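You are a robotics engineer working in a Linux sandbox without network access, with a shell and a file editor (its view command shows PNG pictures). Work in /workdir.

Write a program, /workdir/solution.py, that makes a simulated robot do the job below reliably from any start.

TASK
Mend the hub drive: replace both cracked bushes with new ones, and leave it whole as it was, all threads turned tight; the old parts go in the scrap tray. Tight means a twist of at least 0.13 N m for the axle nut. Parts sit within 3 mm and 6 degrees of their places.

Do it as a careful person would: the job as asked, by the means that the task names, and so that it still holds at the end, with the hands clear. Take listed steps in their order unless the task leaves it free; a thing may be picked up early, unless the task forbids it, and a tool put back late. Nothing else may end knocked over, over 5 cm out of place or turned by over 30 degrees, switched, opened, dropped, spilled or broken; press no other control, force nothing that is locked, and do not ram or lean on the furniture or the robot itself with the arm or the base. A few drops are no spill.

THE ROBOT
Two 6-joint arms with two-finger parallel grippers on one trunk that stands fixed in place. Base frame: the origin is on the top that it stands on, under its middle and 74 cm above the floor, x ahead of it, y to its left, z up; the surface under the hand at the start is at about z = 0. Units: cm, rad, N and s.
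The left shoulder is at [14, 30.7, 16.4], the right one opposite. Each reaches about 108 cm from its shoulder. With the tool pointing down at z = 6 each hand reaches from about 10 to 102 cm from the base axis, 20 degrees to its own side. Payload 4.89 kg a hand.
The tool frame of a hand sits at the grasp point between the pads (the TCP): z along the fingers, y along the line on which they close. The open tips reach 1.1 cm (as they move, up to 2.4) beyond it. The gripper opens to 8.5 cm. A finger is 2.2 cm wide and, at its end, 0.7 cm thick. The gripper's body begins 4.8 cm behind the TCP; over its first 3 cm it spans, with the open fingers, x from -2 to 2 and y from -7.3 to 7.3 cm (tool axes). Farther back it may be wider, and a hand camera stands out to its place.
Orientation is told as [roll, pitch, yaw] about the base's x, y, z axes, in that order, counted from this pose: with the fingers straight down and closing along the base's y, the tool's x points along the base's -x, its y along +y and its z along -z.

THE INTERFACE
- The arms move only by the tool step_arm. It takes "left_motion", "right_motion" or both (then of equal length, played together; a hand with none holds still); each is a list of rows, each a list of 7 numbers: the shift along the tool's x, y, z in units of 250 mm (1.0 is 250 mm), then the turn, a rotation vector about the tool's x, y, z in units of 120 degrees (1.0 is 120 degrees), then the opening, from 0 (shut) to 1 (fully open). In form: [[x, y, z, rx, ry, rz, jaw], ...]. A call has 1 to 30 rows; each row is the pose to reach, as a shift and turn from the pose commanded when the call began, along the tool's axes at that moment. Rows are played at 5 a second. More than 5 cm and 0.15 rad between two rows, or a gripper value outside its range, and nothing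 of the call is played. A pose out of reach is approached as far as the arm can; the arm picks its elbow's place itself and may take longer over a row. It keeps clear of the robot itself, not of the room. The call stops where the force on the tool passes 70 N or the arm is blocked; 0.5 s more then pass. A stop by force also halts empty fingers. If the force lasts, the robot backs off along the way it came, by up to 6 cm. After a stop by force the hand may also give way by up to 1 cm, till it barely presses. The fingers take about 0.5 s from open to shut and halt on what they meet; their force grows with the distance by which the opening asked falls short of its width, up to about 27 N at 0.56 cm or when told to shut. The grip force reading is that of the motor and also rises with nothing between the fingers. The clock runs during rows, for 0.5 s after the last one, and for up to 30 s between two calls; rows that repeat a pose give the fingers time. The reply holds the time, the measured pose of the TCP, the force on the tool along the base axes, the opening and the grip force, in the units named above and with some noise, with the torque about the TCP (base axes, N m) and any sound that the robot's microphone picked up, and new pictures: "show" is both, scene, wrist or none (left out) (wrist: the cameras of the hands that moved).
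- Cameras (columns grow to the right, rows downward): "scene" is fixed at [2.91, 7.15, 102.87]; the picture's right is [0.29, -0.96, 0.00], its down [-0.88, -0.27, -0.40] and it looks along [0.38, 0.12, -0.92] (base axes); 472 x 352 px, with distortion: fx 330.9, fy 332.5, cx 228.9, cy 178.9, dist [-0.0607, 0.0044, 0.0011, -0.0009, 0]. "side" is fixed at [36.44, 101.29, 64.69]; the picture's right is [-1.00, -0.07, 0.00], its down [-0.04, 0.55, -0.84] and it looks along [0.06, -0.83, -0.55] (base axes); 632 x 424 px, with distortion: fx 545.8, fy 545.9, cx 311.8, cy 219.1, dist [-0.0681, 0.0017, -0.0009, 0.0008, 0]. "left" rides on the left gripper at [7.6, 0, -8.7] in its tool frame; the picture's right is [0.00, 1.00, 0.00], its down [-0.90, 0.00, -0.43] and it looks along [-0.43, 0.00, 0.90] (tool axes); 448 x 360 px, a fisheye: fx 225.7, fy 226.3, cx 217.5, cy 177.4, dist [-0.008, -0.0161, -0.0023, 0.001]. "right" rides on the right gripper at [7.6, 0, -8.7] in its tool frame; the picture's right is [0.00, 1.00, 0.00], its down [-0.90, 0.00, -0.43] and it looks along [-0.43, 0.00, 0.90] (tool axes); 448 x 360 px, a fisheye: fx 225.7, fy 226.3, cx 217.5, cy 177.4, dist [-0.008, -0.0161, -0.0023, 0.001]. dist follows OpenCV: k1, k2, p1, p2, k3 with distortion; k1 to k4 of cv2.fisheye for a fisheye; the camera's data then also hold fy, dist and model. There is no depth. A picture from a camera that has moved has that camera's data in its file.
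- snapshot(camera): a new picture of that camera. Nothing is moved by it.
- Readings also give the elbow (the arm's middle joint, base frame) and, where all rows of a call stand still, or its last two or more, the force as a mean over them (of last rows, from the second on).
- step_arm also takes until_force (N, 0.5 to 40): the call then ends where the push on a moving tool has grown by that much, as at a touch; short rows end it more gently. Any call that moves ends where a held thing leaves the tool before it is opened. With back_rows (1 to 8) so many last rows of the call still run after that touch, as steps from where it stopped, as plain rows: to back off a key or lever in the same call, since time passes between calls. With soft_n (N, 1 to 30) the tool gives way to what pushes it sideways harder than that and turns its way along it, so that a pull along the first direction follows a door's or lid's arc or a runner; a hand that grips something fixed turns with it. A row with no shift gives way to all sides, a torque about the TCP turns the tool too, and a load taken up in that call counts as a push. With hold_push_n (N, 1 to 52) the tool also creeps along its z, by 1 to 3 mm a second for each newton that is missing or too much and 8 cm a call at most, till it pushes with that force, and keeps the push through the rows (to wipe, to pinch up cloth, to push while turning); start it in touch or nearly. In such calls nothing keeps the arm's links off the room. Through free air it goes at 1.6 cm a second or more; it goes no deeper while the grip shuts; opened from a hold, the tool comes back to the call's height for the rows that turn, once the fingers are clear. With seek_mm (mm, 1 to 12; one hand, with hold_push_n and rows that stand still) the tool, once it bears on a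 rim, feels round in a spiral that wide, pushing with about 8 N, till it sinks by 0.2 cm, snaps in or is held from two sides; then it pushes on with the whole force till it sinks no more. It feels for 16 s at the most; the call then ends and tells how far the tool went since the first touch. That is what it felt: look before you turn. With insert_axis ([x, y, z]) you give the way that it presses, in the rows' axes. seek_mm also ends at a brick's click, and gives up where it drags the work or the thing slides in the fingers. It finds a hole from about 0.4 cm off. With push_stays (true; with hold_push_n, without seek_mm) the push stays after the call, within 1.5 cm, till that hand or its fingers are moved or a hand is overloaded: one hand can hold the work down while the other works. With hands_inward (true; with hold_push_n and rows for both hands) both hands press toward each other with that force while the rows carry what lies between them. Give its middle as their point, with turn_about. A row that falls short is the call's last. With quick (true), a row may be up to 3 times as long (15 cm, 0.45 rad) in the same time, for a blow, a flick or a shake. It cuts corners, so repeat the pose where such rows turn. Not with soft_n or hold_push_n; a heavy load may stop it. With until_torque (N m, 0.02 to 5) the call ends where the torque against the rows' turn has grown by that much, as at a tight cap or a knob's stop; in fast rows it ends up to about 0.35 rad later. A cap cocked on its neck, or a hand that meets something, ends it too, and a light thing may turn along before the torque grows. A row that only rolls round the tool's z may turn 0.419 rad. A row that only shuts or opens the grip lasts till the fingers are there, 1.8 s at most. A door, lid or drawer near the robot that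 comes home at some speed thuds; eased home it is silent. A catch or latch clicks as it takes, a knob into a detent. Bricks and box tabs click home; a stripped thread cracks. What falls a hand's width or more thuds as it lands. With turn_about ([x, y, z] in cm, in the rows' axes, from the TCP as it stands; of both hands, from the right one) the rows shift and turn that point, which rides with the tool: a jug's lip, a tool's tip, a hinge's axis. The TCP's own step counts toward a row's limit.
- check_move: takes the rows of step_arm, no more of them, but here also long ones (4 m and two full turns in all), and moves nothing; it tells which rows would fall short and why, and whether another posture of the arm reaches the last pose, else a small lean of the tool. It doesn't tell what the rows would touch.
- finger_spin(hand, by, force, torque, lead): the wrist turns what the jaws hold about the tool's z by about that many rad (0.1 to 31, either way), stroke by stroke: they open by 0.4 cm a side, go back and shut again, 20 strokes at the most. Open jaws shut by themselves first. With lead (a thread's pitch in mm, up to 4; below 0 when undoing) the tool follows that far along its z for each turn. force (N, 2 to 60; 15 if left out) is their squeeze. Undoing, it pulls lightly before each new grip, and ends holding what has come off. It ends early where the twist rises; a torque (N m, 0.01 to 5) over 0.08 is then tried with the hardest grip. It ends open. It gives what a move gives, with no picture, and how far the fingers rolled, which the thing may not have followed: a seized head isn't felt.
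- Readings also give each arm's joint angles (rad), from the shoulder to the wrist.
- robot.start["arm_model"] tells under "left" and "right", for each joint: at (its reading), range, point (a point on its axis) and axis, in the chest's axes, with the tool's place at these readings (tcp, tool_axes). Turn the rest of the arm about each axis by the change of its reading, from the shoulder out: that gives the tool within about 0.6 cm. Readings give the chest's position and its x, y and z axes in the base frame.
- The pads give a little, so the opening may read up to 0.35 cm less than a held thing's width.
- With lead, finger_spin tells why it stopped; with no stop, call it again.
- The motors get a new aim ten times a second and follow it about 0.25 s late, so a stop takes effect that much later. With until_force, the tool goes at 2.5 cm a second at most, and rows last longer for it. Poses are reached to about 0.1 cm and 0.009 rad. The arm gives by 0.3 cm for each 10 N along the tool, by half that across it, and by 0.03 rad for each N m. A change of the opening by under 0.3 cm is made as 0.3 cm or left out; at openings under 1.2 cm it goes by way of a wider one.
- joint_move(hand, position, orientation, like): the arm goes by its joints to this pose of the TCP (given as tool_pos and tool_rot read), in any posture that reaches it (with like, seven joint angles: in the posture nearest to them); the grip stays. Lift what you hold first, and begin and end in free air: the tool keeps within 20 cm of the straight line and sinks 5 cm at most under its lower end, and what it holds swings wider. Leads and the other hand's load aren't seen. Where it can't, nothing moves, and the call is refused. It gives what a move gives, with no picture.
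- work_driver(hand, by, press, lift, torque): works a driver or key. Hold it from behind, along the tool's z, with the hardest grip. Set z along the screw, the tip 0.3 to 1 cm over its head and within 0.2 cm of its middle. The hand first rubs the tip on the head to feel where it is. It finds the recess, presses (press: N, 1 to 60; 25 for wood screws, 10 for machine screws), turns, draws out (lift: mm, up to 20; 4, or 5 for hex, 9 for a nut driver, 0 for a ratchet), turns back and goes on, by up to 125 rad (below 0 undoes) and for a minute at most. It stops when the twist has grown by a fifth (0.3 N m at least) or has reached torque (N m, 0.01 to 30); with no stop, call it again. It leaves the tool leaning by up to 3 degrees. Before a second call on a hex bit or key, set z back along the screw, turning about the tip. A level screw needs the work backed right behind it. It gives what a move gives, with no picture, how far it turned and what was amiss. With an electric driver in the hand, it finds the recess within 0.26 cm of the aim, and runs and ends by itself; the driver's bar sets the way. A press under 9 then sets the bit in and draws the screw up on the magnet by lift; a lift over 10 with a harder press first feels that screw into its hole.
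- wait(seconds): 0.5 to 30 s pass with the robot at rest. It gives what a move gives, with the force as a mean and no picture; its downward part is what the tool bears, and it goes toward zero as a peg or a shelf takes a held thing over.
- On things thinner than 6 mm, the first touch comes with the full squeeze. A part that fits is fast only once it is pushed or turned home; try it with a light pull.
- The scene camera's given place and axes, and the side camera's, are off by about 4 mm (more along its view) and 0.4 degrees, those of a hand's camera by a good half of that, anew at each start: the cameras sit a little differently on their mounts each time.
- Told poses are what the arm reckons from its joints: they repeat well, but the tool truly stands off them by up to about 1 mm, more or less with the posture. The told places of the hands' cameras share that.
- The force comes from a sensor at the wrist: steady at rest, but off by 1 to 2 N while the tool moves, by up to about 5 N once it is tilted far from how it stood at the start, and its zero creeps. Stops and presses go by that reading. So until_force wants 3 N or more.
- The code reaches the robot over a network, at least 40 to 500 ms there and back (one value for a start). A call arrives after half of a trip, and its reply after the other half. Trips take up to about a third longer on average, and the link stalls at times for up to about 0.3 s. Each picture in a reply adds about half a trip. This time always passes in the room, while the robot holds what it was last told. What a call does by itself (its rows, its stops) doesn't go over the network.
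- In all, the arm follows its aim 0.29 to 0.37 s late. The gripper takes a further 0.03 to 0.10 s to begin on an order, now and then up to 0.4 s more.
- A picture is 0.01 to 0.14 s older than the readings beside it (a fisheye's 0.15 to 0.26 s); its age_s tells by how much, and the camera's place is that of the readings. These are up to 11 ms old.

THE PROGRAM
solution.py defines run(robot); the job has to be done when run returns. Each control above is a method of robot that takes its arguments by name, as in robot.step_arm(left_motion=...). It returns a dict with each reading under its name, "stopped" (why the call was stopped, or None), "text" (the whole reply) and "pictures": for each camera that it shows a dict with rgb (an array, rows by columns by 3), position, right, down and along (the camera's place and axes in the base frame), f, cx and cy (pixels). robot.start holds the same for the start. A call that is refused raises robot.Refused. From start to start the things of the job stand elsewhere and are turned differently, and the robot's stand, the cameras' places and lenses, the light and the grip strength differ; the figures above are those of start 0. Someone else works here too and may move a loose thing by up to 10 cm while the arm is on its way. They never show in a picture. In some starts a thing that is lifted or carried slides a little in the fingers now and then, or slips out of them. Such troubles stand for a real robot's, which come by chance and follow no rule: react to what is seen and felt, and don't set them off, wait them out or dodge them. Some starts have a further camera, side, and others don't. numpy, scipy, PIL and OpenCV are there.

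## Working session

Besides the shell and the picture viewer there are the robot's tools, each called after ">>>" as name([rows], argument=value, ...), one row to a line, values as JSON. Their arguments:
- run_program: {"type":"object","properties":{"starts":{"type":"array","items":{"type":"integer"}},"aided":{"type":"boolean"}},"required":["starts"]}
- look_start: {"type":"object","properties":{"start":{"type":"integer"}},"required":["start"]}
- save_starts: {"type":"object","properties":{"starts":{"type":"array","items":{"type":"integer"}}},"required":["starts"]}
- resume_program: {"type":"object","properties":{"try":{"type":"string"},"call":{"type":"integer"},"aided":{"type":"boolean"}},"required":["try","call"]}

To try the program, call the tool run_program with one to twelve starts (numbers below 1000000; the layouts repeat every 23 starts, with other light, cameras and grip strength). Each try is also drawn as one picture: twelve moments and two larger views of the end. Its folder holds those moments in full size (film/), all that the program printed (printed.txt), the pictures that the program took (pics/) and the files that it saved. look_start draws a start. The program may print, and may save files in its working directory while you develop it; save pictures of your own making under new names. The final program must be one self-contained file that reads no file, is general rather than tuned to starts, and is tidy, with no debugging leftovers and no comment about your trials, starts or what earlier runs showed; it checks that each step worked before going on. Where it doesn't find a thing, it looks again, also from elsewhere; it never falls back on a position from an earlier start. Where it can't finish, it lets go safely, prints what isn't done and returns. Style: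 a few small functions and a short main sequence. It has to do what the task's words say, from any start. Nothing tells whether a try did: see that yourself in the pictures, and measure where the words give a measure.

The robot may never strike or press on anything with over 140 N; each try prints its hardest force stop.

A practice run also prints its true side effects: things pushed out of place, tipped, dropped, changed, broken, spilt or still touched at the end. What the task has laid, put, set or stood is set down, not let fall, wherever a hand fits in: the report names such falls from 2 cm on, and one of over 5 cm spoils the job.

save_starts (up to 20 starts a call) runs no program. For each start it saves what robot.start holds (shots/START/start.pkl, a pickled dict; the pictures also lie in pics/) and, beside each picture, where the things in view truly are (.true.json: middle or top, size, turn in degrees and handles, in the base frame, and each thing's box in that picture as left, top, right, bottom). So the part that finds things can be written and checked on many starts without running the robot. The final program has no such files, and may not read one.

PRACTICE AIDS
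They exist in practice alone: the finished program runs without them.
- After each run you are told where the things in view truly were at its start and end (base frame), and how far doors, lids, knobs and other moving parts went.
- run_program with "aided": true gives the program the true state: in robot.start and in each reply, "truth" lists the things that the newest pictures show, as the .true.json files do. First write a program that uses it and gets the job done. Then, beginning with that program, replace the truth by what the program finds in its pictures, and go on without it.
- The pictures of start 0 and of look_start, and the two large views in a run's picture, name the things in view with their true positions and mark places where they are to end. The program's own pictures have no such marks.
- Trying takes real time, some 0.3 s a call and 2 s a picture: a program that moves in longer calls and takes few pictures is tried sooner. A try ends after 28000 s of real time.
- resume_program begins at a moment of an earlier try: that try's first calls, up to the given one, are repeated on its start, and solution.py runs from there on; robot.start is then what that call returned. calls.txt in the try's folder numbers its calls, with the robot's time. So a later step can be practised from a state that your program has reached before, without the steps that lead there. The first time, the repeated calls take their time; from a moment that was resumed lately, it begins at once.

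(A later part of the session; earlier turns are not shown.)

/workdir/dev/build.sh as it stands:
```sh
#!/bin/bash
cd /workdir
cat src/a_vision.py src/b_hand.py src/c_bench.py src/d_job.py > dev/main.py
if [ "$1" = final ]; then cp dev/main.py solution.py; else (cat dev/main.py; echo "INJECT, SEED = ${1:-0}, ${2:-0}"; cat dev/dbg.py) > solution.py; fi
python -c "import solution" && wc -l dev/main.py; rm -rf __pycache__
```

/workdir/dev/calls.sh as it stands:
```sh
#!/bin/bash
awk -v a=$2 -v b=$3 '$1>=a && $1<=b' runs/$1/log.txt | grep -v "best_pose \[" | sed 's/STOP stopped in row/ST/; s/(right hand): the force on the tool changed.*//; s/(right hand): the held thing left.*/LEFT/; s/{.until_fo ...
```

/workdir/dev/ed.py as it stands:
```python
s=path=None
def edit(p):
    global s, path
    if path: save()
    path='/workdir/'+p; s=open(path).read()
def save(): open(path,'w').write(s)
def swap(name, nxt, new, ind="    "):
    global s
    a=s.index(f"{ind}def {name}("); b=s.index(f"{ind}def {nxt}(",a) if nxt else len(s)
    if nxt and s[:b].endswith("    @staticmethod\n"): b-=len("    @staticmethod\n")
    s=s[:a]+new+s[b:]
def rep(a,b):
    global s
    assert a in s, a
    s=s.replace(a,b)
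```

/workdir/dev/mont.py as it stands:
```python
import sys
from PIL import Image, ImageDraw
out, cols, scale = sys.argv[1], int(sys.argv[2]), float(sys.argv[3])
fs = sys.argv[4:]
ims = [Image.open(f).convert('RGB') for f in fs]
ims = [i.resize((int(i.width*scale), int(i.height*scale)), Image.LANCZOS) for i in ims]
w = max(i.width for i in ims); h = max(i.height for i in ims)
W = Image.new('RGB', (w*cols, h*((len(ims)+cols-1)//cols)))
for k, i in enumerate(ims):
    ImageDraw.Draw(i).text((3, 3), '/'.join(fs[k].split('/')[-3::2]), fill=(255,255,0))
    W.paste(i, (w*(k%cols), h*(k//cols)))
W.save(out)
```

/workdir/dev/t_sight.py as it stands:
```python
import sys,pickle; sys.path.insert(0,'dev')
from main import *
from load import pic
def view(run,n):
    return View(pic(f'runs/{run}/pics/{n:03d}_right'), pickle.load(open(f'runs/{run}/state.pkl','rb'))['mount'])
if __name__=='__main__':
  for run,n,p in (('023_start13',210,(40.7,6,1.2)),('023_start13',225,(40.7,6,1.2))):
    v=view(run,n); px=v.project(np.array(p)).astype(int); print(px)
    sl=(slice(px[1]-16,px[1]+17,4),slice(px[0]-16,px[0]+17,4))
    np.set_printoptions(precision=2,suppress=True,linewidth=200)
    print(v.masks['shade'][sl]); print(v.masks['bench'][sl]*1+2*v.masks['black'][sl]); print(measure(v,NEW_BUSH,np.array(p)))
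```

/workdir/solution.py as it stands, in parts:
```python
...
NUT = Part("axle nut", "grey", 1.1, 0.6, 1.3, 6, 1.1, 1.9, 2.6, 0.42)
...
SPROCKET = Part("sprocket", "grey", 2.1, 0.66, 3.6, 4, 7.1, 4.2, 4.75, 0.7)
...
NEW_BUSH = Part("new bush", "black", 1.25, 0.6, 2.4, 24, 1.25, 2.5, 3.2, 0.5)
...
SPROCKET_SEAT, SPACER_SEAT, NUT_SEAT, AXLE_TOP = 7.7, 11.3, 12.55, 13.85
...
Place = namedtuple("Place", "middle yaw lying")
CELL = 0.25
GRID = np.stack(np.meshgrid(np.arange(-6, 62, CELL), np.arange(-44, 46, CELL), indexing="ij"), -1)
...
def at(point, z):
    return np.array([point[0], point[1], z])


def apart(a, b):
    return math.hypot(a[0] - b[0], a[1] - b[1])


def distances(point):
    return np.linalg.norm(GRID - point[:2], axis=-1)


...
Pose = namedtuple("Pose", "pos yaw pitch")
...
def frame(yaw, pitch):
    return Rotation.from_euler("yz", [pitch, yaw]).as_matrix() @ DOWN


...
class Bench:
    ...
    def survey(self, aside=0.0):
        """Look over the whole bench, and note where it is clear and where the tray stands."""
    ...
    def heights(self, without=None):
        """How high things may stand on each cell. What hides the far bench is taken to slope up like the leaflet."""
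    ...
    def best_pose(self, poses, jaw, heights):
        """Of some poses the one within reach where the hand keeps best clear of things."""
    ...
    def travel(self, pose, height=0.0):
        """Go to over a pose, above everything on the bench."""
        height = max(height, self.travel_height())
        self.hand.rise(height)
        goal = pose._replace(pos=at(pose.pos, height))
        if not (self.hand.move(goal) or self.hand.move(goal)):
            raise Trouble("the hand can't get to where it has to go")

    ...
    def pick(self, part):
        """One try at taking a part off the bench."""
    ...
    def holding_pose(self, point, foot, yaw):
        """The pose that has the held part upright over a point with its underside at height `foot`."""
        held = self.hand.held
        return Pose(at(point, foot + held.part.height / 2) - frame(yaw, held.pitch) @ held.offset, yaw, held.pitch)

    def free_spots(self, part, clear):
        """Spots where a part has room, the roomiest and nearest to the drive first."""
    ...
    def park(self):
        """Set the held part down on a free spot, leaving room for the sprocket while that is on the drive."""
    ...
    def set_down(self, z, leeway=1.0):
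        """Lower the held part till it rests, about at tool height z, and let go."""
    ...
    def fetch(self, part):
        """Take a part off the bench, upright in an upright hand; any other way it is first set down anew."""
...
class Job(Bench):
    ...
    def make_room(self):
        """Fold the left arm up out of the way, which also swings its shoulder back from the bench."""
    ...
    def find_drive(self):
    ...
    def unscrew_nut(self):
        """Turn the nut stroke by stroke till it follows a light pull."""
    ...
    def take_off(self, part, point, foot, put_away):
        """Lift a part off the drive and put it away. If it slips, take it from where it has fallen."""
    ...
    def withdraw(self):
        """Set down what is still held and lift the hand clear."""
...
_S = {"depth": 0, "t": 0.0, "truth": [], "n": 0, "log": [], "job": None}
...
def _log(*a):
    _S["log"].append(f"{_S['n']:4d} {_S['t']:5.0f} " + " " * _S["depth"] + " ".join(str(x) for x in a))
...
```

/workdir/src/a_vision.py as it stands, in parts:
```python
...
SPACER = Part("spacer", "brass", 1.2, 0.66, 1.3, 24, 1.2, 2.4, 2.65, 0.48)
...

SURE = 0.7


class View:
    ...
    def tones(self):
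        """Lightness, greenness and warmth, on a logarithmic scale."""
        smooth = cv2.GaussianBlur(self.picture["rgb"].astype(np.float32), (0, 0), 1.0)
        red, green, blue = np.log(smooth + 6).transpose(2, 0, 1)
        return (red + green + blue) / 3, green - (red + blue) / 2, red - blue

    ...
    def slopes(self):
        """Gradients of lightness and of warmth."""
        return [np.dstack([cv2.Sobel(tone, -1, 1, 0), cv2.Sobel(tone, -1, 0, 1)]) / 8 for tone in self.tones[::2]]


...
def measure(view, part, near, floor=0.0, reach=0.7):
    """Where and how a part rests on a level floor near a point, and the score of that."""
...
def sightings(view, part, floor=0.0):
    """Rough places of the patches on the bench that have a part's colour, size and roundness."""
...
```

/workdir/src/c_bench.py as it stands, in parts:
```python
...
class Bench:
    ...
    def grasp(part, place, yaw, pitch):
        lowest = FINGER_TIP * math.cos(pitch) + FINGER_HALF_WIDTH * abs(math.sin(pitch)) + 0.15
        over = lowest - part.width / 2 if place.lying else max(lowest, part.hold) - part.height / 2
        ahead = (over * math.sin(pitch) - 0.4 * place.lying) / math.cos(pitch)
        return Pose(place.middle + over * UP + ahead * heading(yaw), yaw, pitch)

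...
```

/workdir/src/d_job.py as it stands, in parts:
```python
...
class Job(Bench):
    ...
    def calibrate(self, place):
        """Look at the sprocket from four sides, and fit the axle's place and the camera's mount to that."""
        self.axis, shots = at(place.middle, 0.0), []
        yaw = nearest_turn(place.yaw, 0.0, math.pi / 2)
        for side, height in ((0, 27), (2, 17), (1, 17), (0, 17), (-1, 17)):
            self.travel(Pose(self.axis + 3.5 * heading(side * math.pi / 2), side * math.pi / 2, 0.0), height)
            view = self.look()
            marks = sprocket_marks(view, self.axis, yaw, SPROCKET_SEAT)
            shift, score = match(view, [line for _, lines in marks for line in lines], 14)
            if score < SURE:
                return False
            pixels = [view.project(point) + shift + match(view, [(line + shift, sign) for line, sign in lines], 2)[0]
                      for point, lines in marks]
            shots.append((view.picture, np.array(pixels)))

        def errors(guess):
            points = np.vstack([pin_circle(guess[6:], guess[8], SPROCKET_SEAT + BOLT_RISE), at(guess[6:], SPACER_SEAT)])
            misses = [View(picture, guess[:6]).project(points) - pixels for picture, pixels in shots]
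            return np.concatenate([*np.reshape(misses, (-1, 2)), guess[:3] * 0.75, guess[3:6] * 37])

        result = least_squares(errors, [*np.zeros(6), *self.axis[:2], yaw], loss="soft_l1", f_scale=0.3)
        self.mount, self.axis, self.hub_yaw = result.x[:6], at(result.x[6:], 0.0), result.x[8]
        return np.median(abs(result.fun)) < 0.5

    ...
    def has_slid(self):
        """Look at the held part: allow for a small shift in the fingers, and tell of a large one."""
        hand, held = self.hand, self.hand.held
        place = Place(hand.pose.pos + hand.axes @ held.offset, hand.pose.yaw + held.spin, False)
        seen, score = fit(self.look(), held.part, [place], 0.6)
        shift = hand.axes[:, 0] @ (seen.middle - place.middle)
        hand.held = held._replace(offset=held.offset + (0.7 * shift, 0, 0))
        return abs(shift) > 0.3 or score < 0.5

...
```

View /workdir/m1.png

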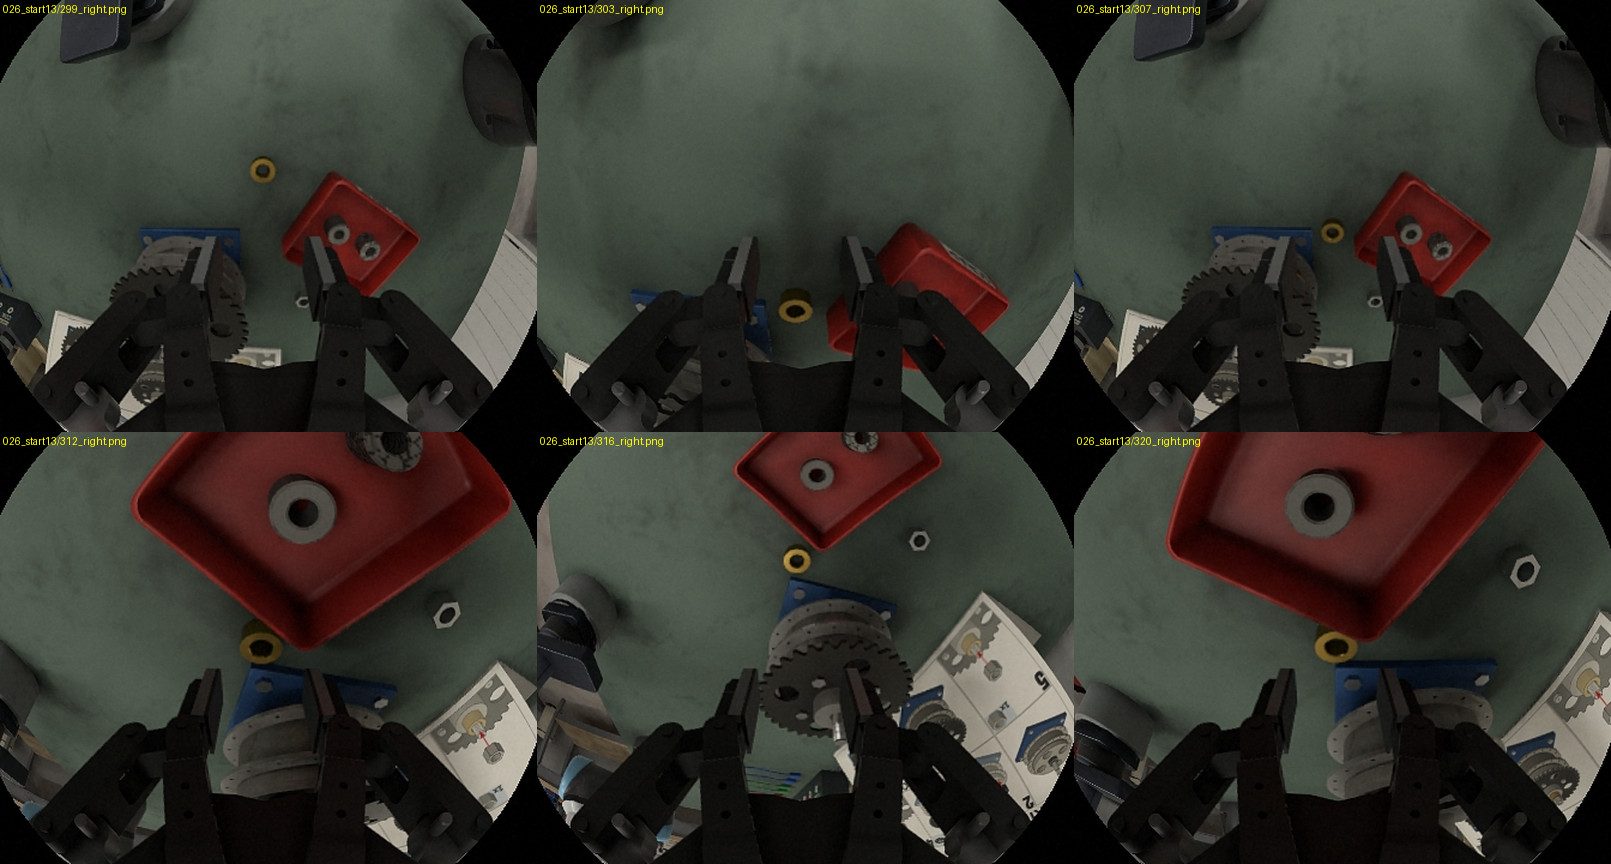

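```bash
cd /workdir && dev/calls.sh 026_start22 240 265 | grep -v "\. r" | head -50; echo; dev/calls.sh 026_start0 145 226 | grep -v "\. r" | head -90; ls runs/026_start22/pics | grep png | tr '\n' ' '; echo; ls runs/026_start0/pics | grep png | tr '\n' ' '
```

```text
 240 509 > take_hold cracked bush Pl([33.98 5.43 8.02],-0.00,False)
 241 510 < take_hold True
 241 510 < reach_onto_drive True
 242 515 > lay_in_tray
 243 515 < best_pose Po([28.38 25.46 4.2 ],1.50,-0.00)
 244 515 INJECT cracked bush 3 8
 244 519 ! lay_in_tray Slipped 
 244 519 > fetch cracked bush
 244 519 > pick cracked bush
 244 519 > find cracked bush
 245 519 < best_pose Po([29.96 19.71 3.75],3.14,0)
 248 524 . PIC 248
 248 524 . TRUE cracked bush (32.1, 30.5, 1.3) -90.0 90
 248 524 > seen [view] [29.96 19.71 1.2 ]
 248 524 < seen []
 248 524 > survey 0.00
 253 536 . PIC 253
 255 539 . PIC 255
 257 542 . PIC 257
 259 545 . PIC 259
 259 545 < tray_in [[28.01 23.06 0. ],[0.13 0.99 0. ]]
 259 545 < tray_in [[28.04 23.03 0. ],[0.14 0.99 0. ]]
 259 545 > seen [view,view,view,view] [29.96 19.71 1.2 ]
 259 545 < seen [Pl([19.81 1.3 1.2 ],0.00,False)]
 260 545 < best_pose Po([19.81 1.3 3.75],0.00,0)
 263 550 . PIC 263
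 263 550 > seen [view] [19.81 1.3 1.2 ]
 263 550 < seen []
 263 550 > rummage cracked bush [31.51 8. 0. ] 8.00

 146 312 > take_hold new bush Pl([30.42 18.46 1.2 ],0.03,False)
 147 314 < take_hold True
 147 314 < pick True
 148 314 INJECT new bush 2 9
 148 316 ! bring Slipped 
 148 316 > bring new bush [34. 5.43 9.1 ] 8.00 fn
 148 316 > fetch new bush
 148 316 > pick new bush
 148 316 > find new bush
 149 316 < best_pose Po([30.42 18.39 3.2 ],-1.57,0)
 153 321 . PIC 153
 153 321 . TRUE new bush (30.4, 18.4, 1.2) -101.0 0
 153 321 < find Pl([30.36 18.43 1.2 ],0.00,False)
 154 321 < best_pose Po([30.36 18.43 3.2 ],-1.57,0)
 157 328 . PIC 157
 157 328 fit new bush [Pl([30.38 18.43 1.2 ],0.04,False),0.96] from Pl([30.36 18.43 1.2 ],0.00,False)
 159 332 > take_hold new bush Pl([30.38 18.43 1.2 ],0.04,False)
 160 333 < take_hold True
 160 333 < pick True
 162 336 INJECT new bush 11 23
 162 340 ! bring Slipped 
 162 340 > bring new bush [34. 5.43 9.1 ] 8.00 fn
 162 340 > fetch new bush
 162 340 > pick new bush
 162 340 > find new bush
 162 340 > rummage new bush [31.46 7.98 0. ] 8.00
 166 346 . PIC 166
 166 346 . TRUE new bush (34.9, 33.1, 1.6) -1.0 90
 168 351 . PIC 168
 170 356 . PIC 170
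 170 356 < rummage [Pl([28.97 10.14 9.2 ],0.00,False),Pl([28.96 5.47 9.2 ],0.00,False)]
 171 356 < best_pose Po([28.97 10.14 11.2 ],2.62,0)
 174 367 . PIC 174
 174 367 > seen [view] [28.97 10.14 9.2 ]
 174 367 < seen [Pl([18.26 2.88 1.2 ],0.00,False)]
 174 367 < find Pl([18.26 2.88 1.2 ],0.00,False)
 175 367 < best_pose Po([18.26 2.88 3.2 ],3.14,0)
 178 375 . PIC 178
 178 375 fit new bush [Pl([18.27 2.81 1.2 ],0.05,False),0.97] from Pl([18.26 2.88 1.2 ],0.00,False)
 180 378 > take_hold new bush Pl([18.27 2.81 1.2 ],0.05,False)
 181 380 < take_hold True
 181 380 < pick True
 183 385 > has_slid
 184 385 . PIC 184
 184 385 . TRUE new bush (34.0, 5.5, 16.1) 157.0 0
 184 385 fit new bush [Pl([34.1 5.45 16.08],-0.74,False),0.79] from Pl([34. 5.49 16.08],-0.74,False)
 184 385 < has_slid False
 184 385 < bring Po([33.98 5.45 11.17],2.35,0.00)
 184 385 > feel_in Po([33.98 5.45 11.17],2.35,0.00) 0.60
 187 393 < feel_in True
 187 393 > press_home [34. 5.43 9.1 ]
 193 403 < press_home True
 193 403 > fit_part new bush [34.01 10.52 9.1 ] 8.00 7.40 fn fn
 193 403 > bring new bush [34.01 10.52 9.1 ] 8.00 fn
 193 403 > fetch new bush
 193 403 > pick new bush
 193 403 > find new bush
 193 403 > seen [] [31.46 7.98 0. ]
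 193 403 < seen []
 193 403 > survey 0.00
 197 412 . PIC 197
 197 412 . TRUE new bush (34.0, 5.5, 7.9) 157.0 0
 199 415 . PIC 199
 201 417 . PIC 201
 203 419 . PIC 203
 203 419 < tray_in [[30.63 29.16 0. ],[0.22 0.98 0. ]]
 203 419 < tray_in [[30.62 29.11 0. ],[0.23 0.97 0. ]]
 203 419 > seen [view,view,view,view] [31.46 7.98 0. ]
 203 419 < seen []
 203 419 > rummage new bush [31.46 7.98 0. ] 8.00
 205 423 . PIC 205
 207 427 . PIC 207
 209 432 . PIC 209
 209 432 < rummage []
 209 432 > rummage new bush [ 20. -10. 1.8] 2.15
 212 446 . PIC 212
 214 451 . PIC 214
 216 456 . PIC 216
 216 456 < rummage []
 216 456 > rummage new bush [30.62 29.11 0. ] 0.40
 219 468 . PIC 219
 221 473 . PIC 221
 223 478 . PIC 223
 223 478 < rummage []
 223 478 > survey 5.00
000_left.png 000_right.png 000_scene.png 000_side.png 009_right.png 011_right.png 014_right.png 016_right.png 019_right.png 023_right.png 026_right.png 028_right.png 031_right.png 093_right.png 098_right.png 100_right.png 103_right.png 105_right.png 107_right.png 110_right.png 112_right.png 117_right.png 121_right.png 138_right.png 141_right.png 143_right.png 148_right.png 152_right.png 169_right.png 171_right.png 174_right.png 179_right.png 183_right.png 195_right.png 199_right.png 215_right.png 219_right.png 231_right.png 235_right.png 280_right.png 282_right.png 298_right.png 304_right.png 306_right.png 308_right.png 310_right.png 314_right.png 318_right.png 320_right.png 323_right.png 326_right.png 328_right.png 330_right.png 334_right.png 336_right.png 338_right.png 340_right.png 344_right.png 348_right.png 350_right.png 353_right.png 356_right.png 358_right.png 360_right.png 364_right.png 366_right.png 368_right.png 370_right.png 372_right.png 374_right.png 376_right.png 385_right.png 394_right.png 399_right.png 405_right.png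 421_right.png 423_right.png 425_right.png 427_right.png 431_right.png 435_right.png 441_right.png 457_right.png 461_right.png 467_right.png 481_right.png 485_right.png 495_right.png 499_right.png 506_right.png 520_right.png 524_right.png 531_right.png 
000_left.png 000_right.png 000_scene.png 000_side.png 009_right.png 011_right.png 013_right.png 016_right.png 018_right.png 022_right.png 025_right.png 027_right.png 030_right.png 131_right.png 133_right.png 146_right.png 161_right.png 171_right.png 177_right.png 187_right.png 192_right.png 203_right.png 205_right.png 207_right.png 212_right.png 216_right.png 222_right.png 237_right.png 239_right.png 241_right.png 243_right.png 245_right.png 247_right.png 249_right.png 253_right.png 255_right.png 257_right.png 261_right.png 263_right.png 265_right.png 269_right.png 272_right.png 274_right.png 276_right.png 278_right.png 280_right.png 282_right.png 286_right.png 288_right.png 290_right.png 293_right.png 296_right.png 298_right.png 
```

```bash
cd /workdir && P=runs/026_start22/pics; Q=runs/026_start0/pics; python dev/mont.py m1.png 3 1.2 $P/298_right.png $P/306_right.png $P/308_right.png $Q/241_right.png $Q/261_right.png $Q/265_right.png
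```

```text
(no output)
```

View /workdir/m1.png

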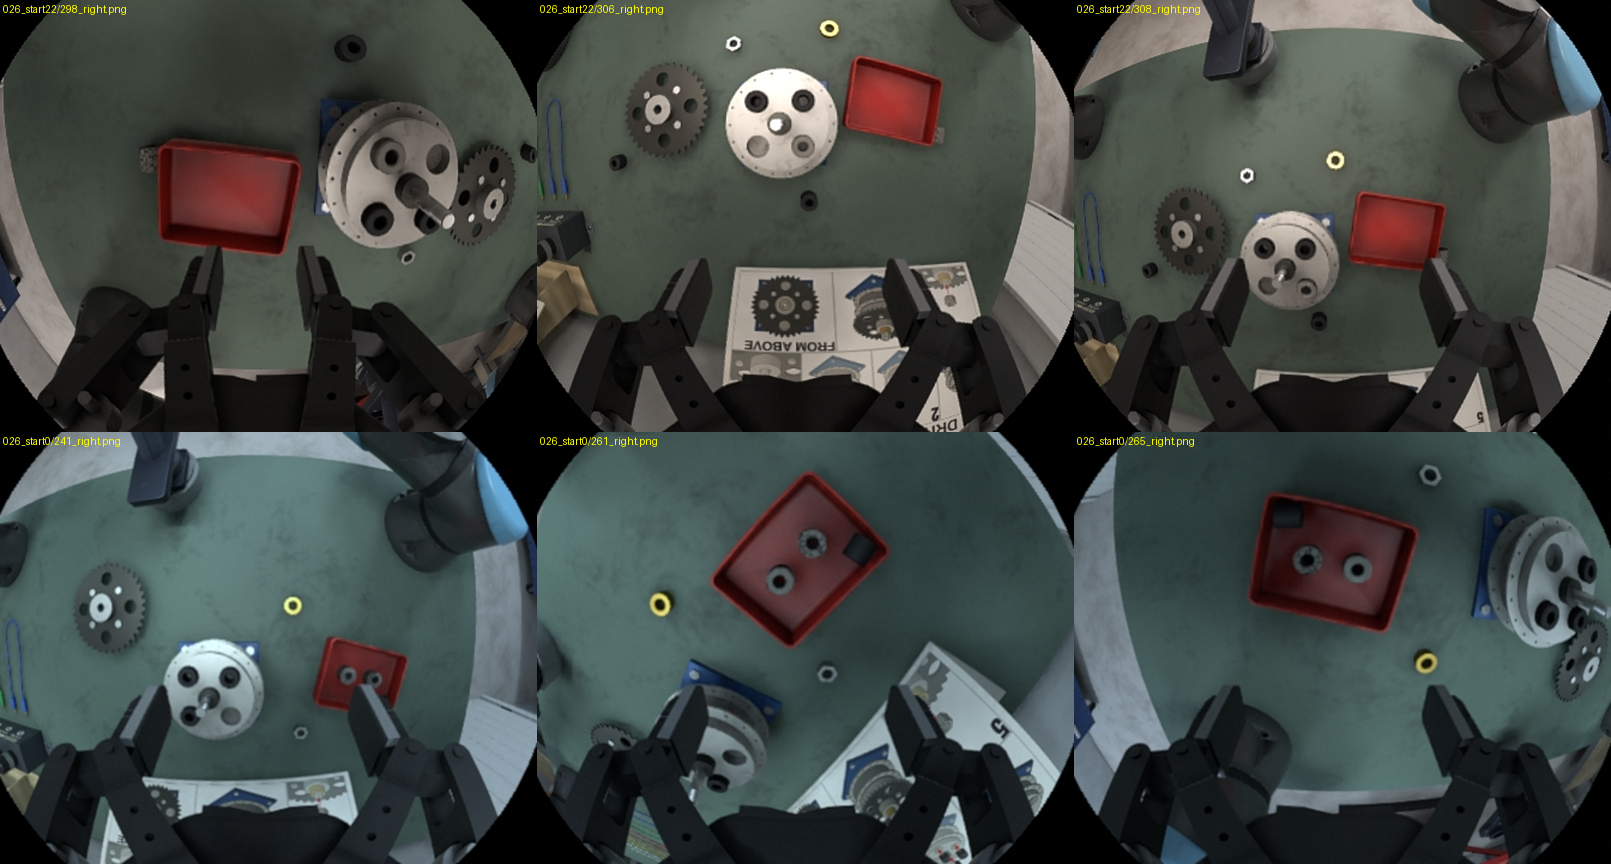

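```bash
cd /workdir && grep -H "take_hold.*True)" runs/02[3-6]*/log.txt | cut -c1-150; echo; for r in runs/02[0-3]_start*; do n=$(grep "left the tool" $r/log.txt | head -3 | awk '{print $1}'); for k in $n; do echo "== $r $k"; dev/calls.sh $(basename $r) $((k-2)) $((k+6)) | grep -v "^.*> \|^.*< " | cut -c1-150; done; done
```

```text
== runs/020_start7 144
 142 314 . r [46.14, 12.34, 3.18] [-0.003, 0.002, 0.782] F [0.2, -0.7, 0.7] Tz 0.01 gap 4.28 uf6 
 143 316 . r [46.14, 12.34, 3.21] [-0.002, 0.0, 0.782] F [-0.2, -0.8, 1.1] Tz 0.0 gap 2.25 
 144 317 . r [46.12, 12.4, 10.43] [-0.003, 0.0, 0.782] F [0.3, -0.8, -0.3] Tz 0.0 gap 0.0 ST 5 LEFT
 144 317 ! bring Slipped 
 146 320 . r [46.11, 12.41, 17.28] [-0.003, 0.0, 0.782] F [0.3, -0.5, -0.1] Tz -0.01 gap 0.0 
 147 321 . r [46.11, 12.41, 17.27] [-0.003, 0.002, 0.782] F [0.4, -0.5, -0.3] Tz -0.02 gap 0.0 
 148 323 . r [46.11, 12.41, 17.27] [-0.003, 0.002, 0.782] F [0.4, -0.5, 0.0] Tz -0.02 gap 4.2 
 149 323 . PIC 149
 149 323 . TRUE new bush (46.1, 12.4, 1.2) 97.0 0
== runs/023_start1 97
 95 203 . r [31.36, 18.06, 12.44] [0.0, -0.002, 0.712] F [-0.2, -0.1, 0.9] Tz 0.02 gap 5.96 
 96 205 . r [31.37, 18.05, 12.45] [0.002, -0.002, 0.714] F [-0.3, -0.1, 0.8] Tz 0.01 gap 4.12 
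 97 209 . r [31.4, 18.1, 19.57] [-0.005, 0.0, 0.714] F [-0.1, 0.1, -0.1] Tz -0.03 gap 0.0 uf25 ST 19 LEFT
 98 210 . r [31.41, 18.1, 19.59] [-0.003, -0.002, 0.714] F [0.0, 0.2, -0.1] Tz -0.03 gap 5.96 
 99 212 . r [31.34, 17.96, 17.24] [-0.003, -0.002, 0.714] F [-0.6, 0.2, 0.8] Tz 0.01 gap 5.96 
 100 214 . r [31.34, 17.99, 12.38] [-0.003, 0.0, 0.714] F [0.1, 0.0, 0.7] Tz 0.01 gap 5.96 uf6 
 101 216 . r [31.33, 17.99, 12.53] [-0.003, -0.002, 0.714] F [0.0, 0.1, 0.8] Tz 0.0 gap 5.96 
 102 217 . r [31.43, 17.99, 12.42] [-0.003, -0.002, 0.714] F [-0.3, 0.0, 1.1] Tz -0.01 gap 5.96 
 103 218 . r [31.38, 18.03, 12.47] [-0.003, -0.002, 0.714] F [-0.1, 0.0, 0.8] Tz -0.02 gap 5.96 
== runs/023_start11 251
 249 475 . r [42.64, 12.93, 2.61] [-0.009, 0.0, -2.916] F [-0.1, 0.7, 0.4] Tz 0.0 gap 3.59 uf6 
 250 476 . r [42.63, 12.93, 2.61] [-0.005, 0.009, -2.917] F [-0.1, 0.5, 0.3] Tz 0.0 gap 1.91 
 251 478 . r [42.65, 12.95, 14.52] [-0.005, 0.009, -2.917] F [-0.2, 0.4, -0.2] Tz -0.02 gap 0.0 ST 7 LEFT
 251 478 ! bring Slipped 
 253 479 . r [42.65, 12.93, 17.23] [-0.005, 0.009, -2.917] F [0.0, 0.4, -0.7] Tz -0.01 gap 0.0 
 254 480 . r [42.56, 12.94, 17.21] [0.0, -0.004, -2.916] F [0.1, 0.0, -0.3] Tz 0.0 gap 0.0 
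 255 481 . r [42.57, 12.94, 17.26] [0.0, -0.004, -2.925] F [0.0, 0.2, -0.3] Tz -0.01 gap 3.59 
 256 481 . PIC 256
 256 481 . TRUE axle nut (45.0, 11.2, 0.7) 24.0 0
== runs/023_start15 97
 96 196 . r [19.33, -14.47, 19.6] [0.0, 0.0, 0.445] F [0.1, 0.5, -4.6] Tz 0.0 gap 4.22 
 97 199 . r [19.35, -14.49, 13.9] [0.0, 0.0, 0.445] F [0.5, 0.0, 0.3] Tz 0.01 gap 0.0 uf9 ST 3 LEFT
 97 199 ! set_down Slipped 
 97 199 ! park Slipped 
 98 200 . r [19.35, -14.5, 17.28] [0.0, 0.0, 0.445] F [0.2, -0.4, -0.3] Tz -0.01 gap 0.0 
 99 201 . r [19.35, -14.5, 17.27] [0.0, 0.0, 0.445] F [0.2, 0.0, 0.0] Tz 0.0 gap 5.97 
 100 204 . r [31.48, 3.05, 17.25] [0.0, 0.0, 0.445] F [0.4, -0.4, -0.1] Tz 0.0 gap 5.97 
 101 206 . r [31.48, 3.06, 12.44] [0.0, 0.0, 0.445] F [0.5, 0.2, 0.3] Tz 0.01 gap 5.97 uf6 
 102 208 . r [31.51, 2.96, 12.45] [0.0, 0.0, 0.445] F [0.5, 0.5, 0.4] Tz 0.01 gap 5.97 
 103 209 . r [31.5, 2.96, 12.45] [0.0, 0.0, 0.445] F [0.6, 0.6, 0.4] Tz 0.0 gap 5.97 grep: runs/021_start1/log.txt: No such file or directory
grep: runs/022_start1/log.txt: No such file or directory
```

```bash
cd /workdir && for r in runs/02[4-6]_start*; do grep -A40 "INJECT" $r/log.txt | grep "INJECT\|TRUE" | cut -c1-100 | sed "s|^|$(basename $r) |" | sed 's/  */ /g'; done | head -120
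```

```text
024_start22 71 159 INJECT axle nut 8 14
025_start13 95 237 INJECT sprocket 7 14
025_start13 101 252 . TRUE axle nut (37.5, 16.2, 0.7) 56.0 0
025_start13 101 252 . TRUE axle spacer (18.8, 11.4, 0.7) -90.0 0
025_start13 101 252 . TRUE chain sprocket (19.2, -14.3, 1.8) -90.0 0
025_start13 101 252 . TRUE cracked bush (34.0, 0.5, 7.9) -90.0 0
025_start13 101 252 . TRUE cracked bush (34.0, 5.5, 7.9) -90.0 0
025_start13 101 252 . TRUE new bush (29.0, 0.5, 7.9) -90.0 0
025_start13 101 252 . TRUE new bush (29.0, 5.5, 7.9) -90.0 0
025_start13 116 288 INJECT cracked bush 11 14
025_start13 126 311 INJECT cracked bush 11 22
025_start13 135 335 . TRUE cracked bush (24.9, 19.4, 16.9) -94.0 0
025_start13 135 335 . TRUE cracked bush (27.1, 23.5, 1.6) -154.0 0
025_start18 83 183 INJECT spacer 10 15
025_start18 104 230 . TRUE axle nut (42.8, 23.0, 0.7) 56.0 0
025_start18 104 230 . TRUE axle spacer (21.7, 1.0, 0.7) -90.0 0
025_start18 104 230 . TRUE chain sprocket (34.2, 33.6, 1.8) -90.0 0
025_start18 104 230 . TRUE cracked bush (34.0, 10.5, 7.9) -90.0 0
025_start18 104 230 . TRUE cracked bush (34.0, 15.5, 7.9) -90.0 0
025_start18 104 230 . TRUE new bush (29.0, 10.5, 7.9) -90.0 0
025_start18 126 276 INJECT cracked bush 4 22
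025_start18 135 298 . TRUE cracked bush (17.9, 18.2, 1.6) -109.0 0
025_start18 135 298 . TRUE cracked bush (19.3, 13.4, 16.9) -4.0 0
025_start20 95 235 INJECT sprocket 15 19
025_start20 113 283 . TRUE axle nut (42.3, -7.7, 0.7) 11.0 0
025_start20 113 283 . TRUE axle spacer (23.0, -10.1, 0.7) -46.0 0
025_start20 113 283 . TRUE chain sprocket (37.7, 23.0, 1.8) -89.0 0
025_start20 113 283 . TRUE cracked bush (34.0, 0.5, 7.9) -90.0 0
025_start20 113 283 . TRUE cracked bush (34.0, 5.5, 7.9) -90.0 0
025_start20 113 283 . TRUE new bush (28.9, 5.5, 7.9) -90.0 0
025_start20 113 283 . TRUE new bush (29.0, 0.5, 7.9) -90.0 0
025_start21 95 202 INJECT sprocket 6 8
025_start21 100 215 . TRUE axle nut (41.8, 13.5, 0.7) 56.0 0
025_start21 100 215 . TRUE axle spacer (20.3, 14.0, 0.7) -134.0 0
025_start21 100 215 . TRUE chain sprocket (16.6, -13.5, 1.8) -91.0 0
025_start21 100 215 . TRUE cracked bush (34.0, 0.5, 7.9) -90.0 0
025_start21 100 215 . TRUE cracked bush (34.0, 5.5, 7.9) -90.0 0
025_start21 100 215 . TRUE new bush (29.0, 0.5, 7.9) -90.0 0
025_start21 100 215 . TRUE new bush (29.0, 5.5, 7.9) -90.0 0
025_start21 140 296 INJECT cracked bush 5 22
025_start21 152 320 . TRUE cracked bush (30.6, 25.0, 1.6) -110.0 0
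025_start21 152 320 . TRUE cracked bush (30.8, 20.1, 17.0) -80.0 0
025_start22 70 155 INJECT axle nut 8 14
025_start22 79 177 INJECT spacer 3 10
025_start22 104 229 INJECT sprocket 1 8
025_start22 108 238 . TRUE axle nut (39.5, 19.7, 0.7) 56.0 0
025_start22 108 238 . TRUE axle spacer (42.7, -3.2, 0.7) -117.0 0
025_start22 108 238 . TRUE chain sprocket (31.3, 5.8, 12.2) -92.0 48
025_start22 108 238 . TRUE new bush (28.9, 10.6, 7.9) -90.0 0
025_start4 97 208 INJECT sprocket 8 14
025_start4 103 221 . TRUE axle nut (25.3, 27.1, 0.7) 11.0 0
025_start4 103 221 . TRUE axle spacer (20.6, 1.5, 0.7) -46.0 0
025_start4 103 221 . TRUE chain sprocket (39.2, -8.2, 1.8) -90.0 0
025_start4 103 221 . TRUE cracked bush (34.0, 10.5, 7.9) -90.0 0
025_start4 103 221 . TRUE cracked bush (34.0, 15.5, 7.9) -90.0 0
025_start4 103 221 . TRUE new bush (29.0, 10.5, 7.9) -90.0 0
025_start4 103 221 . TRUE new bush (29.0, 15.5, 7.9) -90.0 0
025_start6 83 199 INJECT spacer 10 14
025_start6 93 224 INJECT sprocket 1 8
025_start6 97 233 . TRUE axle nut (42.3, -2.9, 0.7) -19.0 0
025_start6 97 233 . TRUE axle spacer (20.0, 18.5, 0.7) -121.0 0
025_start6 97 233 . TRUE chain sprocket (31.3, 5.8, 12.2) -91.0 48
025_start6 97 233 . TRUE new bush (29.0, 10.5, 7.9) -90.0 0
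026_start0 148 314 INJECT new bush 2 9
026_start0 153 321 . TRUE new bush (30.4, 18.4, 1.2) -101.0 0
026_start0 162 336 INJECT new bush 11 23
026_start0 166 346 . TRUE new bush (34.9, 33.1, 1.6) -1.0 90
026_start13 196 463 INJECT new bush 3 9
026_start13 201 472 . TRUE new bush (38.4, -11.0, 1.2) -107.0 0
026_start13 211 493 . TRUE new bush (34.1, 5.6, 16.0) -61.0 0
026_start20 68 164 INJECT axle nut 3 6
026_start20 72 173 . TRUE axle nut (40.2, -2.0, 0.7) 22.0 0
026_start20 76 183 . TRUE cracked bush (34.0, 0.5, 7.9) -90.0 0
026_start20 156 381 INJECT cracked bush 6 8
026_start20 160 390 . TRUE cracked bush (18.7, 24.6, 1.6) -138.0 0
026_start20 160 390 . TRUE cracked bush (19.4, 17.9, 1.6) -82.0 0
026_start21 120 263 INJECT cracked bush 19 22
026_start21 131 287 . TRUE cracked bush (30.5, 24.8, 1.6) -110.0 0
026_start21 131 287 . TRUE cracked bush (30.7, 19.9, 16.4) -79.0 1
026_start21 239 474 INJECT spacer 3 10
026_start21 246 486 . TRUE axle spacer (31.4, 3.0, 11.9) -120.0 0
026_start21 257 510 . TRUE axle nut (31.5, 3.0, 15.5) -15.0 0
026_start22 65 143 INJECT axle nut 1 6
026_start22 69 154 . TRUE axle nut (32.9, 11.3, 10.3) 36.0 0
026_start22 98 208 INJECT axle nut 2 4
026_start22 107 227 . TRUE axle nut (33.0, 11.5, 10.3) 38.0 0
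026_start22 124 263 INJECT axle nut 2 4
026_start22 133 282 . TRUE axle nut (32.9, 11.5, 10.3) 35.0 0
026_start22 151 319 INJECT axle nut 2 5
026_start22 155 328 . TRUE axle nut (38.0, 15.6, 0.7) 43.0 0
026_start22 183 383 INJECT axle nut 16 22
026_start22 187 392 . TRUE axle nut (19.1, 8.0, 0.7) 10.0 0
026_start22 244 515 INJECT cracked bush 3 8
026_start22 248 524 . TRUE cracked bush (32.1, 30.5, 1.3) -90.0 90
026_start22 429 909 INJECT spacer 2 9
026_start22 434 918 . TRUE axle spacer (17.7, 14.1, 0.7) -91.0 0
026_start22 444 936 . TRUE axle spacer (31.3, 8.0, 15.5) -91.0 1
026_start6 256 564 INJECT spacer 7 9
026_start6 260 572 . TRUE axle spacer (43.4, 17.0, 0.7) -148.0 0
026_start6 270 592 . TRUE axle spacer (31.4, 7.9, 15.6) -149.0 1
```

```bash
cd /workdir && cat dev/moved.py; python dev/moved.py runs/020_start* runs/023_start* runs/026_start* 2>&1 | cut -c1-200 | head -50
```

```text
import re,sys,glob,numpy as np
for d in sorted(sum([glob.glob(f'runs/{r}_start*') for r in sys.argv[1:]],[])):
    seen={}
    for l in open(d+'/log.txt'):
        m=re.search(r'^\s*(\d+).*TRUE ([a-z ]+) \(([-\d.]+), ([-\d.]+), ([-\d.]+)\)',l)
        if m and float(m[5])<2.5:
            p=np.array([float(m[3]),float(m[4])])
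            q=seen.setdefault(m[2],[])
            if all(np.linalg.norm(p-o[1])>0.5 for o in q): q.append((int(m[1]),p))
    for k,q in seen.items():
        if len(q)>(2 if 'bush' in k else 1): print(d,k,[(n,*p.tolist()) for n,p in q])
```

```bash
cd /workdir && python dev/moved.py 020 023 026 2>&1 | cut -c1-200 | head -50
```

```text
runs/020_start3 chain sprocket [(100, 18.7, -14.2), (235, 42.9, -18.6)]
runs/020_start5 axle spacer [(100, 40.5, -11.2), (221, 41.4, -17.5)]
runs/020_start8 new bush [(7, 18.4, -21.3), (7, 22.4, -13.1), (206, 33.1, -8.7)]
runs/023_start1 axle nut [(115, 28.6, 32.8), (269, 21.5, 34.0)]
runs/023_start10 axle nut [(101, 39.9, 20.7), (264, 20.2, 7.9), (282, 37.9, 19.7)]
runs/023_start10 chain sprocket [(101, 17.8, -8.9), (196, 12.4, -15.4)]
runs/023_start11 axle nut [(99, 42.6, 12.9), (256, 45.0, 11.2)]
runs/023_start12 axle nut [(105, 29.0, -8.0), (268, 20.2, -5.1)]
runs/023_start16 chain sprocket [(101, 33.5, -14.7), (204, 24.3, -12.1)]
runs/023_start17 new bush [(7, 20.3, -26.7), (7, 23.2, -15.3), (141, 14.7, -17.9), (241, 31.5, -8.4)]
runs/023_start9 new bush [(8, 17.4, 4.9), (8, 20.2, -14.3), (183, 12.8, -14.1)]
runs/026_start0 new bush [(7, 18.3, 2.8), (7, 30.5, 18.4), (166, 34.9, 33.1)]
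runs/026_start13 new bush [(7, 38.4, -11.0), (7, 40.7, 6.0), (156, 41.5, 13.3)]
runs/026_start13 axle spacer [(104, 18.7, 11.5), (256, 25.6, 11.3)]
runs/026_start20 axle nut [(72, 40.2, -2.0), (90, 43.4, 4.2), (132, 30.6, -9.0)]
runs/026_start22 axle nut [(155, 38.0, 15.6), (173, 17.4, 2.8), (187, 19.1, 8.0), (232, 19.7, 1.1)]
runs/026_start6 axle spacer [(101, 43.8, 17.4), (260, 43.4, 17.0)]
```

```bash
cd /workdir && PYTHONPATH=dev python - <<'EOF'
from ed import *
edit('src/a_vision.py')
rep('''        """Gradients of lightness and of warmth."""
        return [np.dstack([cv2.Sobel(tone, -1, 1, 0), cv2.Sobel(tone, -1, 0, 1)]) / 8 for tone in self.tones[::2]]
''','''        """Gradients of lightness and of yellowness."""
        light, green, warmth = self.tones
        return [np.dstack([cv2.Sobel(tone, -1, 1, 0), cv2.Sobel(tone, -1, 0, 1)]) / 8 for tone in (light, green + warmth / 2)]
''')
rep("SURE = 0.7\n","SURE, LIKELY = 0.7, 0.5\n")
save()
edit('src/c_bench.py')
rep('''            if score < SURE:
                return False
            pose = self.grasp(''','''            if score < LIKELY:
                return False
            pose = self.grasp(''')
save()
edit('src/d_job.py')
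rep("or score < 0.5","or score < LIKELY")
save()
EOF
dev/build.sh; cat > dev/t1.py <<'EOF'
import sys; sys.path.insert(0,'dev')
from t_sight import *
np.set_printoptions(precision=2,suppress=True)
for n in (303,307,312,316,320,324,329,333):
    v=view('026_start13',n)
    print(n, measure(v,SPACER,np.array([25.6,11.3,0])), sightings(v,SPACER))
v=view('026_start13',299); print(measure(v,SPACER,np.array([18.7,11.5,0])))
v=view('026_start13',303); print(measure(v,SPACER,np.array([18.7,11.5,0])))
EOF
python dev/t1.py
```

```text
985 dev/main.py
303 (Place(middle=array([25.73, 11.24,  0.65]), yaw=0.0, lying=False), np.float64(0.9086397723397907)) [array([25.68, 11.25,  0.65])]
307 (Place(middle=array([25.7 , 11.27,  0.65]), yaw=0.0, lying=False), np.float64(0.90729488575626)) [array([25.67, 11.27,  0.65])]
312 (Place(middle=array([25.44, 11.6 ,  1.2 ]), yaw=np.float64(0.96), lying=True), np.float64(0.8160455743549793)) [array([25.54, 11.06,  0.65])]
316 (Place(middle=array([25.57, 11.12,  0.65]), yaw=0.0, lying=False), np.float64(0.8933777801094391)) [array([25.57, 11.15,  0.65])]
320 (Place(middle=array([25.6 , 11.11,  0.65]), yaw=0.0, lying=False), np.float64(0.6263287784743502)) []
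324 (Place(middle=array([25.6 , 11.07,  0.65]), yaw=0.0, lying=False), np.float64(0.8631471939263989)) [array([25.59, 11.12,  0.65])]
329 (Place(middle=array([25.55, 11.01,  0.65]), yaw=0.0, lying=False), np.float64(0.6386228301023413)) [array([25.46, 10.8 ,  0.65])]
333 (Place(middle=array([25.58, 11.07,  0.65]), yaw=0.0, lying=False), np.float64(0.8566712170305754)) [array([25.56, 11.13,  0.65])]
(Place(middle=array([18.72, 11.52,  0.65]), yaw=0.0, lying=False), np.float64(0.9086440837653469))
(Place(middle=array([19.14, 11.83,  1.2 ]), yaw=np.float64(1.62), lying=True), np.float64(0.03915545417517352))
```

```bash
cd /workdir && cat > dev/h_awk.py <<'EOF'

# ---- harness: parts in awkward spots, with a wrong memory of their place
def _run(robot):
    job = Job(robot); hand = job.hand; rng = robot.rng
    job.make_room(); job.find_drive(); job.unscrew_nut()
    for part, foot in ((NUT, NUT_SEAT + 0.75), (SPACER, SPACER_SEAT)):
        job.take_off(part, job.axis, foot, job.park)
    if rng.random() < 0.4:
        job.take_off(SPROCKET, job.axis, SPROCKET_SEAT, job.park)
    res = []
    for k in range(9):
        part = (NUT, SPACER, NEW_BUSH)[k % 3]
        try:
            job.survey()
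            job.fetch(part)
            clear = job.clear | (distances(job.places[part].middle) < 2.2)
            room = ndimage.distance_transform_edt(np.pad(clear, 1))[1:-1, 1:-1] * CELL - part.reach
            ok = (room > 0.5) & (room < 1.5) & (distances(job.axis) < 32) & (distances(job.base) > 22) & (GRID[..., 0] > 8) & (distances(job.axis) > 8.3)
            ok &= (distances(job.axis) < 12) if rng.random() < 0.4 else ok
            for _ in range(20):
                spot = GRID[ok][rng.integers(ok.sum())]
                pose = job.best_pose([job.holding_pose(spot, 0, yaw) for yaw in np.arange(-4, 5, math.pi / 12)], part.jaw, job.heights())
                if pose:
                    job.travel(pose)
                    if job.set_down(pose.pos[2]): break
            far = GRID[(room > 2) & (abs(distances(spot) - 8) < 2)]
            wrong = far[rng.integers(len(far))] if len(far) else spot
            job.places[part] = Place(at(wrong, part.height / 2), 0.0, False)
            job.travel(Pose(job.axis, 0.0, 0.0))
            _log("TEST", part.name, spot, "from axis", round(apart(spot, job.axis), 1)); t0 = _S["t"]
            first = []
            _th = job.take_hold
            job.take_hold = lambda p, pl: (first.append(pl), _th(p, pl))[1]
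            try:
                job.fetch(part)
            finally:
                del job.take_hold
            res.append(f"{part.name[:3]} {apart(first[0].middle, spot):.1f} {_S['t'] - t0:.0f}s")
            _log("RESULT", res[-1])
            job.park()
        except (Trouble, Slipped) as e:
            res.append(f"{part.name[:3]} FAIL"); _log("RESULT FAIL", e)
            if hand.held: job.park()
    job.withdraw()
    print("; ".join(res))
EOF
cat > dev/h_lie.py <<'EOF'

# ---- harness: parts lying on their side
def _run(robot):
    job = Job(robot); hand = job.hand; rng = robot.rng
    job.make_room(); job.find_drive(); job.unscrew_nut()
    for part, foot in ((NUT, NUT_SEAT + 0.75), (SPACER, SPACER_SEAT)):
        job.take_off(part, job.axis, foot, job.park)
    res = []
    for k in range(6):
        part = (NEW_BUSH, NUT, NEW_BUSH, SPACER, NEW_BUSH, NUT)[k]
        try:
            job.survey()
            job.grasps = lambda p, pl: [job.grasp(p, pl, pl.yaw + i * math.pi / 3, -0.4) for i in range(-5, 6)]
            ok = job.pick(part) or job.pick(part)
            del job.grasps
            if not ok: res.append("nopick"); continue
            held = hand.held
            spots = list(job.free_spots(part, job.clear))[:4]
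            spot = spots[rng.integers(len(spots))]
            pitch = hand.pose.pitch + 1.35
            poses = [Pose(at(spot, part.width / 2 + 0.3) - frame(y, pitch) @ held.offset, y, pitch) for y in np.arange(-4, 5, 0.26)]
            pose = job.best_pose(poses, part.jaw, job.heights())
            if not pose: res.append("nopose"); job.park(); continue
            job.travel(pose); job.set_down(pose.pos[2])
            job.places[part] = Place(at(spot, part.height / 2), 0.0, False)
            job.travel(Pose(job.axis, 0.0, 0.0))
            _log("TEST", part.name, spot); t0 = _S["t"]
            first = []
            _th = job.take_hold
            job.take_hold = lambda p, pl: (first.append(pl), _th(p, pl))[1]
            try:
                job.fetch(part)
            finally:
                del job.take_hold
            res.append(f"{part.name[:3]} {apart(first[0].middle, spot):.1f} {''.join('UL'[p.lying] for p in first)} {_S['t'] - t0:.0f}s")
            _log("RESULT", res[-1])
            job.park()
        except (Trouble, Slipped) as e:
            res.append(f"{part.name[:3]} FAIL"); _log("RESULT FAIL", e)
            if hand.held: job.park()
    job.withdraw()
    print("; ".join(res))
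EOF
dev/build.sh && cat dev/h_lie.py >> solution.py
```

```text
985 dev/main.py
```

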